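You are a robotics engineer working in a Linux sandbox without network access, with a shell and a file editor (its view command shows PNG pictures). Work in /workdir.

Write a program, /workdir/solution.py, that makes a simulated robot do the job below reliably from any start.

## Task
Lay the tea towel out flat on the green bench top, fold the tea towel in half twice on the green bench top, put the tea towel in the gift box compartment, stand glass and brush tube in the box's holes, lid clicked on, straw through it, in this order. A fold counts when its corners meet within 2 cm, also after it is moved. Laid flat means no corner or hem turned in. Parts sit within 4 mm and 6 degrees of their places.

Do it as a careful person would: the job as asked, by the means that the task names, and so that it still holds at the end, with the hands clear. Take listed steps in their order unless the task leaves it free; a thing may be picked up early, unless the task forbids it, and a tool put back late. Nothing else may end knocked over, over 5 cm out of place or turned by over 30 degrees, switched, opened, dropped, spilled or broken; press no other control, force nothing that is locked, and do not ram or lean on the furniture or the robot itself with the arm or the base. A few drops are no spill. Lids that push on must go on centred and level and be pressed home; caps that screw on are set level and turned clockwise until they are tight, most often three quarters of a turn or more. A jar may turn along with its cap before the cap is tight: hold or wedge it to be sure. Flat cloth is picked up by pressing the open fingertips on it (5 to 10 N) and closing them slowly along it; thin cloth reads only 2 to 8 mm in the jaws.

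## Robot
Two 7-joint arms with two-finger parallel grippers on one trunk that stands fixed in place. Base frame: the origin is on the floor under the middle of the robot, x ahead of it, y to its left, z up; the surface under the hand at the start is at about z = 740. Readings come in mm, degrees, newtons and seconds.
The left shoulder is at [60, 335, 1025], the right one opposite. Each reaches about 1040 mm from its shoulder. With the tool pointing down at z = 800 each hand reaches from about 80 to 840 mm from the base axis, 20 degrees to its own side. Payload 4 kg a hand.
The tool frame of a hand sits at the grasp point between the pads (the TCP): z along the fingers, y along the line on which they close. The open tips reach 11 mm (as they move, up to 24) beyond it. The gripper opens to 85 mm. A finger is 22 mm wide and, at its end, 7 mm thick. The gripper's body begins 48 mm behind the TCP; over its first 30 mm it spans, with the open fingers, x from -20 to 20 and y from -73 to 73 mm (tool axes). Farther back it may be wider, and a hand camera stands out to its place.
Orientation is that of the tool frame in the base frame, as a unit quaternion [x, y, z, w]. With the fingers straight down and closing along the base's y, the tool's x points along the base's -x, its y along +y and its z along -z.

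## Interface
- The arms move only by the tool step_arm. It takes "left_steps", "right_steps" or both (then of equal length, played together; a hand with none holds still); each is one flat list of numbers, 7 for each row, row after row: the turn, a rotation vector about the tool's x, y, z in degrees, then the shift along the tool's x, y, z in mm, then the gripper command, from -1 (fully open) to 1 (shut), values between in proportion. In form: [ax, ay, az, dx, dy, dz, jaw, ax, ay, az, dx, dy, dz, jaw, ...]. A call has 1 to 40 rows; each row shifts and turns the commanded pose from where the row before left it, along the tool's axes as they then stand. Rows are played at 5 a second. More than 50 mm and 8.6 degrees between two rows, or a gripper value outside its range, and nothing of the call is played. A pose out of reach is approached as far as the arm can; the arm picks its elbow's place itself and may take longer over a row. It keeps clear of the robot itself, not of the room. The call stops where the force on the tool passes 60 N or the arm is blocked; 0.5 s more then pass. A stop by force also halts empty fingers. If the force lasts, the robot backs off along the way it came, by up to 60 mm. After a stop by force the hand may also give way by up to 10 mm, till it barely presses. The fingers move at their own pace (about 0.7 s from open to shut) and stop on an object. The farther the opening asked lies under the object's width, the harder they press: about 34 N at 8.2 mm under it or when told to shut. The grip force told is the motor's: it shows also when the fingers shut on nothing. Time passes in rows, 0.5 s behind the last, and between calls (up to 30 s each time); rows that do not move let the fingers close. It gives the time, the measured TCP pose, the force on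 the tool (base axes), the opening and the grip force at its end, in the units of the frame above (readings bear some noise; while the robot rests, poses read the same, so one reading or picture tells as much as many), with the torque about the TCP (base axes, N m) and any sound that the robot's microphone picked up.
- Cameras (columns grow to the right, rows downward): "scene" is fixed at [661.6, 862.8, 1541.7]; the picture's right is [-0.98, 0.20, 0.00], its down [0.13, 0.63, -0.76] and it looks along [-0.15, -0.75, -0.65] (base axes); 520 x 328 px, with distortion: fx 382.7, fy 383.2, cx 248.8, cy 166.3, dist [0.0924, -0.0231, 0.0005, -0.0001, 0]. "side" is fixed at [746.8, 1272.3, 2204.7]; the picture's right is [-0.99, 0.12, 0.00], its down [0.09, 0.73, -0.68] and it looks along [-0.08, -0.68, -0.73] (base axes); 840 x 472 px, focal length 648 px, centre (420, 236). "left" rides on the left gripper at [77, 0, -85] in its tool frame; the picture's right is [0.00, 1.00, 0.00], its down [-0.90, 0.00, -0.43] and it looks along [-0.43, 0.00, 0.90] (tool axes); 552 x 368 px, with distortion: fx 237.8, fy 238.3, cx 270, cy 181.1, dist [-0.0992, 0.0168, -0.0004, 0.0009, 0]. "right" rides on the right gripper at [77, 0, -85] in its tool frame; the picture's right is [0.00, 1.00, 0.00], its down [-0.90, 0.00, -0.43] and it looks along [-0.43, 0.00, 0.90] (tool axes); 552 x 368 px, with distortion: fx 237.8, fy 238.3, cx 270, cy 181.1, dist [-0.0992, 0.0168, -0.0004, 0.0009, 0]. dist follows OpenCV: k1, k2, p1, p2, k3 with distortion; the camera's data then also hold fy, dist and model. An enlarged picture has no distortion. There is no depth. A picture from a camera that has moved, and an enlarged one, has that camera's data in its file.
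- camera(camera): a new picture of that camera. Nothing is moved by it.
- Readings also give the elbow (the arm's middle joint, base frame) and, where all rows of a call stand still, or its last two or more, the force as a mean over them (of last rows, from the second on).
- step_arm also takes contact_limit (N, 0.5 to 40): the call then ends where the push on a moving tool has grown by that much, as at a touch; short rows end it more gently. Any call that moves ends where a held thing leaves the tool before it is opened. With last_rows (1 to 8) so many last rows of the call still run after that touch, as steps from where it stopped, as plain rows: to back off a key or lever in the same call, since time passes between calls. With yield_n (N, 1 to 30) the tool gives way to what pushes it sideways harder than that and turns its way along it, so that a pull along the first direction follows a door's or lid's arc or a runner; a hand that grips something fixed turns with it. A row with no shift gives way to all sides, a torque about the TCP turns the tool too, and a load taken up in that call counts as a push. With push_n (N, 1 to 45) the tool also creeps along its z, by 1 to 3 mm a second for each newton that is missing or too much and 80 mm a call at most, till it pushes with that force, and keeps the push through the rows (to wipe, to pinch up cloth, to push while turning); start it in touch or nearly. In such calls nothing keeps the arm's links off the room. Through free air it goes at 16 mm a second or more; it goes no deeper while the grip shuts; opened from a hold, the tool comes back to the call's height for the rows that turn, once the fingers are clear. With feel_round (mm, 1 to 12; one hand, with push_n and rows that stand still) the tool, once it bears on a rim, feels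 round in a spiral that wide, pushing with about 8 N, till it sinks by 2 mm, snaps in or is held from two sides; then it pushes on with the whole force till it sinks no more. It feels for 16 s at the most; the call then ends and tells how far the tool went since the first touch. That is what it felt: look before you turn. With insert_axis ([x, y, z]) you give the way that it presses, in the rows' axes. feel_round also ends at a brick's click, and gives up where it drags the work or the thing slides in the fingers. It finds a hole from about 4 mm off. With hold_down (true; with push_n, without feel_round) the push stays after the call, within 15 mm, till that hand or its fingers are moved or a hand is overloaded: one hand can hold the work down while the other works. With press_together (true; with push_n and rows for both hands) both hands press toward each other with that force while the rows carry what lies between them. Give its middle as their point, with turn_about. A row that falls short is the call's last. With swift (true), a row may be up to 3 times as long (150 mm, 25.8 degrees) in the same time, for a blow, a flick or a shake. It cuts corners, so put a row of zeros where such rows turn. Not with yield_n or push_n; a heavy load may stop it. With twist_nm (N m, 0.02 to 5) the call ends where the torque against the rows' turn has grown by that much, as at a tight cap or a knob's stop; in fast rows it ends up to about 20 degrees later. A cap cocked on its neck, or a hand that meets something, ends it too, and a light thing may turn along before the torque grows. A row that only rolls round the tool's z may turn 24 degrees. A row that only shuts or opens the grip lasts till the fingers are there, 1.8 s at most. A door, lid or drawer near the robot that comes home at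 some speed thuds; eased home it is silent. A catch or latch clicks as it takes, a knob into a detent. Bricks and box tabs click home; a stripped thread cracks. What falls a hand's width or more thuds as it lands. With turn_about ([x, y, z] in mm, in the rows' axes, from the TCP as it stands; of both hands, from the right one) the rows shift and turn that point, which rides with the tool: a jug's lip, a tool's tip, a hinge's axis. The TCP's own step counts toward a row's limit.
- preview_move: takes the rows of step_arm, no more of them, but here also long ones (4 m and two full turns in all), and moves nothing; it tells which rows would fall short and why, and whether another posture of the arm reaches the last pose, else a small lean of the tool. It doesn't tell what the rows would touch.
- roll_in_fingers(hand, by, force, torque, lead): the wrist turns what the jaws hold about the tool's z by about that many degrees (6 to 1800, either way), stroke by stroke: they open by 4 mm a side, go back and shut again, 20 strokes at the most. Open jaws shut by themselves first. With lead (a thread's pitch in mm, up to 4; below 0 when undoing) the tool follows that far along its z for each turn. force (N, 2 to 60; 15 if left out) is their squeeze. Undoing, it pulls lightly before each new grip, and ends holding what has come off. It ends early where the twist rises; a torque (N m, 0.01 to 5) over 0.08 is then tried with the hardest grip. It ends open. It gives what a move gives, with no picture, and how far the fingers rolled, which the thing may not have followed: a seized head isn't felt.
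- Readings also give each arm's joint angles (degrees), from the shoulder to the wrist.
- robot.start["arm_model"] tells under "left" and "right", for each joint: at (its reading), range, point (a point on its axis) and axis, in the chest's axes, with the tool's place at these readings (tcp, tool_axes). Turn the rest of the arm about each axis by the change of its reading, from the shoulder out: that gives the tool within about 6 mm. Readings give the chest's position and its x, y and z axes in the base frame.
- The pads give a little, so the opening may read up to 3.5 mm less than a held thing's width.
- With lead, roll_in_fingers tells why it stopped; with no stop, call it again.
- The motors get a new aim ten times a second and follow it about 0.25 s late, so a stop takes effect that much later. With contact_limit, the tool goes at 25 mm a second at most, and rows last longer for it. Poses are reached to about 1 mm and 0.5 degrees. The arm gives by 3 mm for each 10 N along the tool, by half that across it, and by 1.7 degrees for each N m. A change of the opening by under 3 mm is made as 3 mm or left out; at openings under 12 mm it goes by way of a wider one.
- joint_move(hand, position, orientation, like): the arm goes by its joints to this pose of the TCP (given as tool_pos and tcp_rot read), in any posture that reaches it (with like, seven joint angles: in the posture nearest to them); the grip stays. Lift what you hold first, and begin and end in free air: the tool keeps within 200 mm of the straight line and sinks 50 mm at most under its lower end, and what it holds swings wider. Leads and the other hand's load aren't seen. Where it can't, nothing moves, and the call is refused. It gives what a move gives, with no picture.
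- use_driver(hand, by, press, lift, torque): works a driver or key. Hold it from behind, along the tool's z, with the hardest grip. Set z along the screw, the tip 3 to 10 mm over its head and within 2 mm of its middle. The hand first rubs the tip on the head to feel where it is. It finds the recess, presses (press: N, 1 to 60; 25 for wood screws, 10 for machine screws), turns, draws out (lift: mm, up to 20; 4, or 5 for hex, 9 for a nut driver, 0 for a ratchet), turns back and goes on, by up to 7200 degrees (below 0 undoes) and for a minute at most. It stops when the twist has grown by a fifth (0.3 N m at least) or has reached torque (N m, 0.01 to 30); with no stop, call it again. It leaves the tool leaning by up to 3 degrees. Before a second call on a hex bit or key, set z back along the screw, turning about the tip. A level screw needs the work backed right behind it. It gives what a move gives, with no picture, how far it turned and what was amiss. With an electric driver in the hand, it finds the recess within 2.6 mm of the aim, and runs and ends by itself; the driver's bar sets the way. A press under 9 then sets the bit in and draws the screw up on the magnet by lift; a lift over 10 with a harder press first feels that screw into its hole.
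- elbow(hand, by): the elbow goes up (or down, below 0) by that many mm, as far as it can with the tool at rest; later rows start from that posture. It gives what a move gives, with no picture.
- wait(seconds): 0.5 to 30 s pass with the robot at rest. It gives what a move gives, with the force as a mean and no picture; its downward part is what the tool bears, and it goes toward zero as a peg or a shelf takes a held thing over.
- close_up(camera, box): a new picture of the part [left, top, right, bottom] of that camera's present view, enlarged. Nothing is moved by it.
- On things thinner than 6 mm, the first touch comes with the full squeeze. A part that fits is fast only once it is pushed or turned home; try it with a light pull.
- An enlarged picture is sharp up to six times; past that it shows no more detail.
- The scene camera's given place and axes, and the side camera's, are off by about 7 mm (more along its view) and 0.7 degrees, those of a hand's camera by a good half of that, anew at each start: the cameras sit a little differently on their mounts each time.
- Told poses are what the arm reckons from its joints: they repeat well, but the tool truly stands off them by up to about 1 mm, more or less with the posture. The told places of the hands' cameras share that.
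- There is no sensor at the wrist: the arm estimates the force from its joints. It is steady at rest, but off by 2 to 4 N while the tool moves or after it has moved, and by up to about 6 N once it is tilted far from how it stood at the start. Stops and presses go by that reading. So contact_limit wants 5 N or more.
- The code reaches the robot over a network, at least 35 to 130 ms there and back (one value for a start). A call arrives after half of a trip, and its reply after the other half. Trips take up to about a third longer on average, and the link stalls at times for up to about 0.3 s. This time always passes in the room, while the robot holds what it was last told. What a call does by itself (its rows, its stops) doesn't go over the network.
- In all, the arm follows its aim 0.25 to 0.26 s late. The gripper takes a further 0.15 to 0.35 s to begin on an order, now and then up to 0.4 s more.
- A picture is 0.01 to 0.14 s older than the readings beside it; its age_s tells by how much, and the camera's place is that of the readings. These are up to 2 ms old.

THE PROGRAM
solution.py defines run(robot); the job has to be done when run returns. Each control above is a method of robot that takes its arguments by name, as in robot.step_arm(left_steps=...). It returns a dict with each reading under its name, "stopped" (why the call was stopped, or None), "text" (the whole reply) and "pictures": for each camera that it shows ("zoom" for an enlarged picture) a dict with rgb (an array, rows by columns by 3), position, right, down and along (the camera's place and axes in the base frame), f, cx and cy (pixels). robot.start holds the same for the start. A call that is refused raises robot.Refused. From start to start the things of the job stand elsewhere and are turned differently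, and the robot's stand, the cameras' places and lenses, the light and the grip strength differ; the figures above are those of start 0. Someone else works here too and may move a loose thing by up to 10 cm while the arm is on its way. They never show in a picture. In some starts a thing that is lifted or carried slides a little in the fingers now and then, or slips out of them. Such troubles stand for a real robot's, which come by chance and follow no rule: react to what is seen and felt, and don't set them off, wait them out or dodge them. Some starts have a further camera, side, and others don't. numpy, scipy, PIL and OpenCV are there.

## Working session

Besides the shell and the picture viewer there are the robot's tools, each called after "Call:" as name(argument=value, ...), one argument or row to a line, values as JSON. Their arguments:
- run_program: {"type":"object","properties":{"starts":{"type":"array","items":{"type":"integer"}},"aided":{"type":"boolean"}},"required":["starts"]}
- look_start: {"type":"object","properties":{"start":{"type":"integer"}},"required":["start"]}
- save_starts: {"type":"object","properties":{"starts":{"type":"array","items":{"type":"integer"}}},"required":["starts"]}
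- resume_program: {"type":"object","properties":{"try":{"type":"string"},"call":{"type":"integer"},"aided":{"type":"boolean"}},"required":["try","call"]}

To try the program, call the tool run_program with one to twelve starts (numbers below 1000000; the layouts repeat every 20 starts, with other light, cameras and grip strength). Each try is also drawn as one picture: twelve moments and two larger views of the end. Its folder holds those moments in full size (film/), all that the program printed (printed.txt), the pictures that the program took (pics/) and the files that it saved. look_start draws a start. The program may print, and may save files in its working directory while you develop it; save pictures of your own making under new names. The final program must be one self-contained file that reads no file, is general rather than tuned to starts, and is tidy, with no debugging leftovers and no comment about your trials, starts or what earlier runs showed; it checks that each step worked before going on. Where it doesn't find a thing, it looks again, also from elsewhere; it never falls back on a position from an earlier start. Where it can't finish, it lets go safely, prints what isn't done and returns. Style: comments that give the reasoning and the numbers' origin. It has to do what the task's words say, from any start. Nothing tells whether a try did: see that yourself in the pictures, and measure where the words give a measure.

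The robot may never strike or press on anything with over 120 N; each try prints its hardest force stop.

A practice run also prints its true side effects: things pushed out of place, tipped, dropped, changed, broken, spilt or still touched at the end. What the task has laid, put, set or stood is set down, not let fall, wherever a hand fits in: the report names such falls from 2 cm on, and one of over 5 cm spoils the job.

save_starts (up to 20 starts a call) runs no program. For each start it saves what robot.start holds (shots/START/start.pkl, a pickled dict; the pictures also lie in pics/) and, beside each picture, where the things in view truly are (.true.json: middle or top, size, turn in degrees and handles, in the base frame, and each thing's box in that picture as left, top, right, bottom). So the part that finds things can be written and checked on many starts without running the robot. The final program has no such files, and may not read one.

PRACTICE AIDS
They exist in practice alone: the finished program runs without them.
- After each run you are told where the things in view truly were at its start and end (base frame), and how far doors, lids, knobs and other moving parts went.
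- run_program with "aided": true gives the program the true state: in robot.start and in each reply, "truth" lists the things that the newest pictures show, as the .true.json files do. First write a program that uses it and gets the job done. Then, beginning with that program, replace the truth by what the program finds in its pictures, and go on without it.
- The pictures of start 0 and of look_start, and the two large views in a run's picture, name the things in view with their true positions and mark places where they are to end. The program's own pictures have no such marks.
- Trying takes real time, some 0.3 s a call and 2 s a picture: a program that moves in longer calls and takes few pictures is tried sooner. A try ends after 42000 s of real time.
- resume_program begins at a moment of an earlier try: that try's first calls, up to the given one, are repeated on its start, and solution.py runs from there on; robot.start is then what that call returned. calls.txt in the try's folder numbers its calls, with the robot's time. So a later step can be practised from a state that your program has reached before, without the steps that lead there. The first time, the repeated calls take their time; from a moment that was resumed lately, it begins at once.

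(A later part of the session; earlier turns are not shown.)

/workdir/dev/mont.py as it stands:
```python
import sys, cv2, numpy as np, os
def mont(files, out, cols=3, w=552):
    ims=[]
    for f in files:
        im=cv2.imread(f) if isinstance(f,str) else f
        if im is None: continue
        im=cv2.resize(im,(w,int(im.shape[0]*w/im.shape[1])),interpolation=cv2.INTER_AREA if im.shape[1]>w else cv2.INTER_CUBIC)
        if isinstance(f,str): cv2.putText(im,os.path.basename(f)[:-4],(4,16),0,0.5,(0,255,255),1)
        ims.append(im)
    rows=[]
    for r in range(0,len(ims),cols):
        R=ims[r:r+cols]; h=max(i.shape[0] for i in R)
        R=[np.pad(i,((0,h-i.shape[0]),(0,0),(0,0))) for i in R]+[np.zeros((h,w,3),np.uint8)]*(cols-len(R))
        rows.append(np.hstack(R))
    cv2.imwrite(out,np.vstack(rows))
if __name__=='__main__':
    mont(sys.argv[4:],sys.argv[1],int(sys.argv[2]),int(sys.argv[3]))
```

```bash
cd /workdir; for s in 3 15; do echo "== $s"; grep -n -B6 -A3 "SHORT" runs/023_start$s/log.txt | cut -c1-220 | head -50; done; grep -h FAILED runs/023_*/log.txt | cut -c1-250 | sed 's/File "[^"]*", line [0-9]*, //g' | sort | uniq -c | sort -rn
```

```text
== 3
63-     true [[404, 726, 748], [401, 727, 747], [411, 730, 745], [408, 729, 743]] open 0.26 top 756.0 sides [3, 10, 3, 7] diag 8 8
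64-  end [[217.0, 558.0], [197.0, 700.0]] along 7.2
65-STACK ['max', 11, 'xy', 10, [[-2, -2, 8], [-5, -1, 7], [5, 2, 5], [2, 1, 3]]]
66-  CLAMP 8.1 [-0.1, -1.3, 2.1] [-118, 60, -8, 127, -69, 47, 95]
67-HANG ['max', 42, 'xy', 39, [[-18, -11, 17], [-4, 8, 3], [18, 6, 1], [4, -2, 8]]]
68-  TEXT left hand out of reach, approached as far as the arm can: row 13 (row 13: the arm would meet the other arm; short by 17.0 mm and 1.0 degrees)
69:  SHORT [('left', array([620.2, 107.2, 870.1]), array([516.,  83., 783., 103.,  27.,   6.,   0.]), [7.0, 45.5, -37.2, 86.2, 53.3, 52.2, 11.8])]
70-FAILED the arm does not reach its aim ['File "solution.py", line 1129, in put_in_box', 'File "solution.py", line 829, in lead', 'File "solution.py", line 300, in move']
71-  TEXT right hand out of reach, approached as far as the arm can: row 2 (row 2: the arm would meet the other arm; short by 30.0 mm and 0.0 degrees)
72:  SHORT [('right', array([ 376.4,  130.9, 1000.7]), array([ 376.,  131., 1060., -135.,    0.,    0.,   85.]), [30.3, 48.2, -61.0, 62.3, 40.8, 89.2, -36.4])]
73-survey box [601.2, 102.8] 102.8 tray [288.0, -61.0] -90.0 true [[601.0, 103.0, 103.0], [291.0, -62.0, -90.0]]
74-LOOK 34 state t 311.6 real 2462 ['whole', 0.18, [506.0, 475.0], 41, 202, 155]
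75-     true [[538, 502, 741], [497, 515, 741], [479, 529, 743], [490, 545, 741]] open 0.18 top 805.0 sides [43, 22, 19, 64] diag 64 30
--
130-  PINCH left OK [539.8, 499.3] yaw 263 W 58 lean [0.2, -0.0] F 5.6 w 4.1
131-LOOK 51 tail t 512.3 real 4076 ['', 0.08, [555.0, 558.0], 143, 133, 116]
132-     true [[502, 531, 741], [556, 564, 741], [678, 810, 767], [653, 755, 761]] open 0.32 top 796.0 sides [63, 275, 60, 270] diag 330 215
133-LONG 349 [513.0, 517.0]
134-  UNWIND left [130.4, -73.3, 122.3, 34.2, 59.1, 68.1, -33.4]
135-  TEXT left hand out of reach, approached as far as the arm can: row 4 (row 4: joint 4 at its end (1 is at the shoulder); short by 20.0 mm and 0.0 degrees)
136:  SHORT [('left', array([709.9, 794.6, 980.3]), array([ 480.,  335., 1100.,  180.,    0.,    0.,   34.]), [142.0, -70.9, 120.5, 1.9, 58.3, 88.1, -17.3])]
137-  UNWOUND [0.1, 14.5, 1.4, 79.8, -0.3, 85.6, 1.4]
138-LOOK 52 state t 528.9 real 4135 ['', 0.36, [665.0, 708.0], 54, 486, 141]
139-     true [[504, 532, 741], [556, 565, 741], [717, 877, 706], [662, 757, 763]] open 0.35 top 783.0 sides [61, 352, 143, 275] diag 406 220
140-LOOK 53 state t 530.6 real 4138 ['whole', 0.36, [653.0, 690.0], 54, 445, 142]
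141-     true [[504, 532, 741], [556, 565, 741], [717, 877, 706], [662, 757, 763]] open 0.35 top 783.0 sides [61, 352, 143, 275] diag 406 220
142-STATE 0.4 patches [0, 0, 0, 0] sides [117, 424, 50, 396] skew 9
143-  TEXT left hand out of reach, approached as far as the arm can: row 10 (row 10: joint 4 at its end (1 is at the shoulder); short by 1.0 mm and 4.0 degrees)
144-  PINCH left OK [675.3, 802.7] yaw 134 W 58 lean [19.6, -10.2] F 8.2 w 2.9
145-  TEXT left hand out of reach, approached as far as the arm can: row 2 (row 2: joint 4 at its end (1 is at the shoulder); short by 23.0 mm and 0.0 degrees)
146:  SHORT [('left', array([666.7, 806.7, 833.9]), array([ 3.510e+02,  3.210e+02,  1.313e+03,  2.340e+02,  3.000e+01,
147-       -1.000e+00,  0.000e+00]), [-45.2, 81.3, 64.5, 2.1, -85.4, 91.1, 91.1])]
148-FAILED the arm does not reach its aim ['File "solution.py", line 1014, in lay_flat', 'File "solution.py", line 933, in open_up', 'File "solution.py", line 917, in draw_out', 'File "solution.py", line 829, in lead', '
149-  TEXT left hand out of reach, approached as far as the arm can: row 2 (row 2: joint 4 at its end (1 is at the shoulder); short by 27.0 mm and 0.0 degrees)
150:  SHORT [('left', array([665.8, 805.5, 860.8]), array([526., 511., 794., 225.,   0.,   0.,   0.]), [-45.4, 79.3, 64.1, 1.5, -85.1, 92.7, 90.0])]
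151-survey box [601.0, 102.9] 103.0 tray [289.0, -61.0] -90.0 true [[601.0, 103.0, 103.0], [291.0, -62.0, -90.0]]
152-LOOK 58 state t 568.3 real 4381 ['', 0.22, [613.0, 633.0], 52, 287, 138]
153-     true [[511, 536, 741], [557, 564, 741], [716, 881, 709], [645, 779, 775]] open 0.37 top 786.0 sides [53, 356, 140, 279] diag 402 234
--
157-  PINCH left OK [505.1, 575.2] yaw 179 W 58 lean [0.5, 0.1] F 6.3 w 3.5
158-LOOK 60 tail t 589.3 real 4547 ['', 0.12, [530.0, 568.0], 60, 148, 124]
159-     true [[750, 774, 744], [780, 742, 741], [452, 525, 745], [530, 609, 741]] open 0.34 top 800.0 sides [43, 393, 114, 275] diag 388 283
160-LONG 379 [452.7, 527.1]
161-  UNWIND left [132.2, -70.2, 136.9, 34.6, 44.4, 64.5, -30.1]
162-  TEXT left hand out of reach, approached as far as the arm can: row 4 (row 4: joint 4 at its end (1 is at the shoulder); short by 10.0 mm and 0.0 degrees)
163:  SHORT [('left', array([706.7, 795.8, 989.6]), array([ 480.,  335., 1100.,  180.,    0.,    0.,   34.]), [141.5, -69.5, 134.2, 3.0, 45.0, 88.1, -17.5])]
164-  UNWOUND [0.6, 14.5, 1.8, 79.6, -0.3, 85.7, 0.9]
165-LOOK 61 state t 605.5 real 4593 ['whole', 0.35, [628.0, 678.0], 49, 452, 139]
166-     true [[752, 796, 768], [781, 749, 741], [456, 528, 744], [532, 612, 741]] open 0.35 top 780.0 sides [61, 393, 113, 288] diag 400 284
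--
== 15
98-     true [[414, 708, 753], [412, 711, 749], [413, 708, 748], [406, 717, 746]] open 0.27 top 773.0 sides [5, 3, 11, 13] diag 5 9
99-  end [[200.0, 566.0], [199.0, 714.0]] along 0.0
100-STACK ['max', 14, 'xy', 12, [[3, -3, 13], [1, 0, 9], [2, -3, 8], [-5, 6, 6]]]
101-  CLAMP 5.7 [2.0, 1.9, 0.7] [-111, 59, 0, 126, -72, 54, 96]
102-HANG ['max', 24, 'xy', 23, [[-15, 8, 14], [4, -3, 10], [6, -1, 8], [5, -4, 17]]]
103-  TEXT left hand out of reach, approached as far as the arm can: row 12 (row 12: the arm would meet the other arm; short by 10.0 mm and 1.0 degrees)
104:  SHORT [('left', array([612.1, 127.1, 876. ]), array([499., 126., 783.,  91.,  28.,   1.,   0.]), [9.8, 39.0, -23.7, 91.2, 37.5, 40.9, 36.1])]
105-FAILED the arm does not reach its aim ['File "solution.py", line 1129, in put_in_box', 'File "solution.py", line 829, in lead', 'File "solution.py", line 300, in move']
106-  TEXT right hand out of reach, approached as far as the arm can: row 2 (row 2: the arm would meet the other arm; short by 17.0 mm and 0.0 degrees)
107:  SHORT [('right', array([ 377.1,  128.6, 1010.4]), array([ 376.,  130., 1060., -135.,    0.,    0.,   85.]), [31.4, 46.6, -57.6, 60.9, 37.9, 89.9, -34.2])]
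108-survey box [585.7, 128.0] 91.4 tray [338.0, -84.0] -90.0 true [[587.0, 130.0, 92.0], [339.0, -82.0, -90.0]]
109-LOOK 41 state t 426.9 real 3528 ['whole', 0.18, [506.0, 478.0], 37, 199, 146]
110-     true [[524, 522, 741], [511, 525, 741], [509, 525, 742], [513, 530, 744]] open 0.18 top 815.0 sides [13, 2, 6, 13] diag 15 6
--
140-  TEXT left hand out of reach, approached as far as the arm can: row 17 (row 17: joint 4 at its end (1 is at the shoulder); short by 2.0 mm and 3.0 degrees)
141-  STOP stopped in row 10 (left hand): the held thing left the tool; the commanded pose is now the measured one
142-  PINCH left MISS [725.4, 703.6] yaw 290 W 58 lean [-5.8, 27.1] F 8.3 w 0.0
143-  TEXT left hand out of reach, approached as far as the arm can: row 3 (row 3: joint 4 at its end (1 is at the shoulder); short by 2.0 mm and 3.0 degrees)
144-  PINCH left OK [723.7, 708.3] yaw 290 W 66 lean [-6.4, 27.9] F 7.7 w 2.1
145-  TEXT left hand out of reach, approached as far as the arm can: row 2 (row 2: joint 4 at its end (1 is at the shoulder); short by 12.0 mm and 0.0 degrees)
146:  SHORT [('left', array([723.7, 697.2, 844.8]), array([ 3.510e+02,  3.210e+02,  1.313e+03,  2.340e+02,  3.000e+01,
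147-       -1.000e+00,  0.000e+00]), [-16.5, 81.6, 61.6, 2.0, -32.6, 93.6, -88.5])]
148-FAILED the arm does not reach its aim ['File "solution.py", line 1014, in lay_flat', 'File "solution.py", line 933, in open_up', 'File "solution.py", line 917, in draw_out', 'File "solution.py", line 829, in lead', '
149-  TEXT left hand out of reach, approached as far as the arm can: row 2 (row 2: joint 4 at its end (1 is at the shoulder); short by 27.0 mm and 0.0 degrees)
150:  SHORT [('left', array([721.6, 696.7, 871.5]), array([526., 510., 794., 225.,   0.,   0.,   0.]), [-16.7, 79.5, 61.5, 1.7, -32.5, 95.3, -87.6])]
151-survey box [585.5, 128.0] 91.5 tray [337.0, -84.0] -90.0 true [[587.0, 130.0, 92.0], [339.0, -82.0, -90.0]]
152-LOOK 53 state t 570.8 real 4616 ['', 0.26, [590.0, 655.0], 69, 274, 149]
153-     true [[475, 561, 742], [481, 577, 746], [757, 881, 708], [753, 684, 741]] open 0.42 top 792.0 sides [17, 412, 199, 303] diag 427 292
--
155-  UNWOUND [-0.5, 14.6, 0.4, 79.5, 0.0, 85.8, 0.9]
156-LOOK 54 state t 576.4 real 4627 ['whole', 0.41, [652.0, 690.0], 51, 427, 167]
157-     true [[475, 561, 742], [481, 577, 746], [757, 881, 708], [753, 684, 741]] open 0.42 top 792.0 sides [17, 412, 199, 303] diag 427 292
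158-STATE 0.4 patches [0, 834, 0, 0] sides [145, 382, 102, 375] skew -46
159-  PINCH left OK [734.0, 697.8] yaw 133 W 58 lean [28.9, -28.6] F 2.5 w 2.9
160-  TEXT left hand out of reach, approached as far as the arm can: row 3 (row 3: joint 4 at its end (1 is at the shoulder); short by 12.0 mm and 0.0 degrees)
161:  SHORT [('left', array([721.1, 706.8, 876.8]), array([ 3.510e+02,  3.210e+02,  1.313e+03,  2.340e+02,  3.000e+01,
162-       -1.000e+00,  0.000e+00]), [-45.3, 82.5, -6.5, 2.0, -34.4, 93.4, 87.8])]
163-FAILED the arm does not reach its aim ['File "solution.py", line 1014, in lay_flat', 'File "solution.py", line 933, in open_up', 'File "solution.py", line 917, in draw_out', 'File "solution.py", line 829, in lead', '
164-  TEXT left hand out of reach, approached as far as the arm can: row 2 (row 2: joint 4 at its end (1 is at the shoulder); short by 18.0 mm and 0.0 degrees)
165:  SHORT [('left', array([719. , 704.8, 911.8]), array([526., 511., 794., 225.,   0.,   0.,   0.]), [-45.2, 79.7, 1.1, 2.0, -42.1, 95.3, 86.1])]
166-LOST Traceback (most recent call last):
167-  File "solution.py", line 1414, in run
168-    pack_towel(arms, eyes, box, tray)
     10 FAILED the arm does not reach its aim ['in put_in_box', 'in lead', 'in move']
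      8 FAILED the towel does not lie flat ['in lay_flat']
      4 FAILED the arm does not reach its aim ['in lay_flat', 'in open_up', 'in draw_out', 'in lead', 'in m
      1 FAILED the towel could not be slid to the bench's edge ['in fold_again', 'in stand_out']
      1 FAILED the arm does not reach its aim ['in take_out_of_box', 'in survey', 'in move']
```

```bash
cd /workdir; grep -E "^(LOOK|  end|  slide|FAILED)" runs/023_start6/log.txt | grep -B16 "could not be slid" | cut -c1-200; cat dev/fake.py | head -80
```

```text
  slide [[[489.0, 514.0, 180.0], [515.0, 620.0, 270.0]]] F [np.float64(5.4)] [[-0.4, -2.2, 4.4]]
LOOK 52 end t 593.9 real 4675 ['whole', 0.46, [515.0, 618.0], 157, 402, 168]
  end [[303.0, 628.0], [372.0, 758.0]] along -22.8
  slide [[[388.0, 672.0, 157.0], [300.0, 640.0, 180.0]]] F [np.float64(4.7)] [[4.1, 0.3, 4.5]]
LOOK 53 end t 606.4 real 4719 ['whole', 0.52, [459.0, 609.0], 170, 446, 159]
  end [[238.0, 568.0], [256.0, 715.0]] along -7.0
  slide [[[301.0, 635.0, 173.0], [256.0, 640.0, 180.0]]] F [np.float64(8.1)] [[2.8, -0.7, 5.7]]
LOOK 54 end t 618.6 real 4765 ['whole', 0.51, [420.0, 625.0], 175, 436, 158]
  end [[212.0, 571.0], [218.0, 715.0]] along -2.7
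  slide [[[269.0, 640.0, 177.0], [256.0, 640.0, 180.0]]] F [np.float64(8.1)] [[4.4, 0.0, 7.2]]
LOOK 55 end t 629.2 real 4807 ['whole', 0.48, [417.0, 628.0], 176, 416, 158]
  end [[222.0, 565.0], [216.0, 710.0]] along 0.0
  slide [[[274.0, 638.0, 180.0], [256.0, 640.0, 180.0]]] F [np.float64(8.8)] [[4.8, -0.2, 6.8]]
LOOK 56 end t 639.9 real 4850 ['whole', 0.46, [411.0, 632.0], 177, 398, 154]
  end [[222.0, 566.0], [216.0, 712.0]] along 0.0
  slide [[[274.0, 639.0, 180.0], [256.0, 640.0, 180.0]]] F [np.float64(6.7)] [[4.2, 0.1, 6.1]]
FAILED the towel could not be slid to the bench's edge ['File "solution.py", line 1075, in fold_again', 'File "solution.py", line 1067, in stand_out']
"""dry run: checks rows and reach with the kinematic model; truth is static"""
import sys, pickle, json, numpy as np
sys.path.insert(0,'/workdir/dev'); sys.path.insert(0,'/workdir')
from kin import *
class Fake:
    class Refused(Exception): pass
    def __init__(s,i,things=None):
        s.start=pickle.load(open(f'/workdir/shots/{i}/start.pkl','rb')); T={}
        for c in s.start['pictures']:
            for t in json.load(open(f'/workdir/shots/{i}/pics/000_{c}.true.json'))['things']: T[t['name']]=t
        s.start['truth']=list(T.values()); s.T=T; s.st=dict(s.start)
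        s.p={h:(np.array(s.st[h+'_tool_pos']),Rot.from_quat(s.st[h+'_tcp_rot'])) for h in('left','right')}
    def step_arm(s,**k):
        for h in s.p:
            if h+'_steps' in k:
                R_=np.reshape(k[h+'_steps'],(-1,7)); assert len(R_)<=40; p,R=s.p[h]; q=np.array(s.st[h+'_joint angles'])
                for i,r in enumerate(R_):
                    assert np.linalg.norm(r[:3])<=8.6 and np.linalg.norm(r[3:6])<=50,r
                    p=p+R.apply(r[3:6]); R=R*Rot.from_rotvec(r[:3],degrees=True)
                    if i%4==3 or i==len(R_)-1:
                        q,e=ik(h,p,R,q)
                        if e>2: print('unreachable',h,p.round(),e.round(),q.round())
                s.st[h+'_gripper_width']=max(3,(1-R_[-1][6])*42.5)
                s.p[h]=p,R; s.st[h+'_tool_pos']=p.round(1).tolist(); s.st[h+'_tcp_rot']=R.as_quat().tolist(); s.st[h+'_joint angles']=q.tolist()
        s.st['time_s']+=len(R_)*.2+.6
        return dict(s.st)
    def joint_move(s,hand,position,orientation,like):
        R=Rot.from_quat(orientation); q,e=ik(hand,np.array(position,float),R,np.array(S['arm_model'][hand]['at']))
        s.p[hand]=np.array(position,float),R; s.st[hand+'_tool_pos']=list(position); s.st[hand+'_tcp_rot']=list(orientation); s.st[hand+'_joint angles']=q.tolist(); print('JOINT MOVE',hand,q.round())
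        return dict(s.st)
    def camera(s,**k):
        s.T['tea towel']['own_corners']=s.seq.pop(0) if s.seq else s.T['tea towel']['own_corners']
        return dict(s.st)
    def close_up(s,**k): return dict(s.st)
```

```bash
cd /workdir; ls runs/015_start*/ | head -60; python dev/mont.py v/m.png 2 700 runs/023_start1/s10_edge.png runs/023_start1/s14_state.png runs/023_start4/s01_survey.png start0/pics/000_scene.png
```

```text
calls.txt
film
film.png
log.txt
pics
printed.txt
s01_f2_held.jpg
s02_lay.jpg
s03_hang.jpg
s04_lay.jpg
s05_lay.jpg
s06_hang.jpg
s07_lay.jpg
s08_fold2.jpg
s08_fold2.json
s09_pulled2.jpg
s09_pulled2.json
s10_k2_before.jpg
s11_k2_under.jpg
s12_k2_shut.jpg
s13_c_hang.jpg
s14_c_laid.jpg
s15_box.jpg
s15_box.json
solution.py
```

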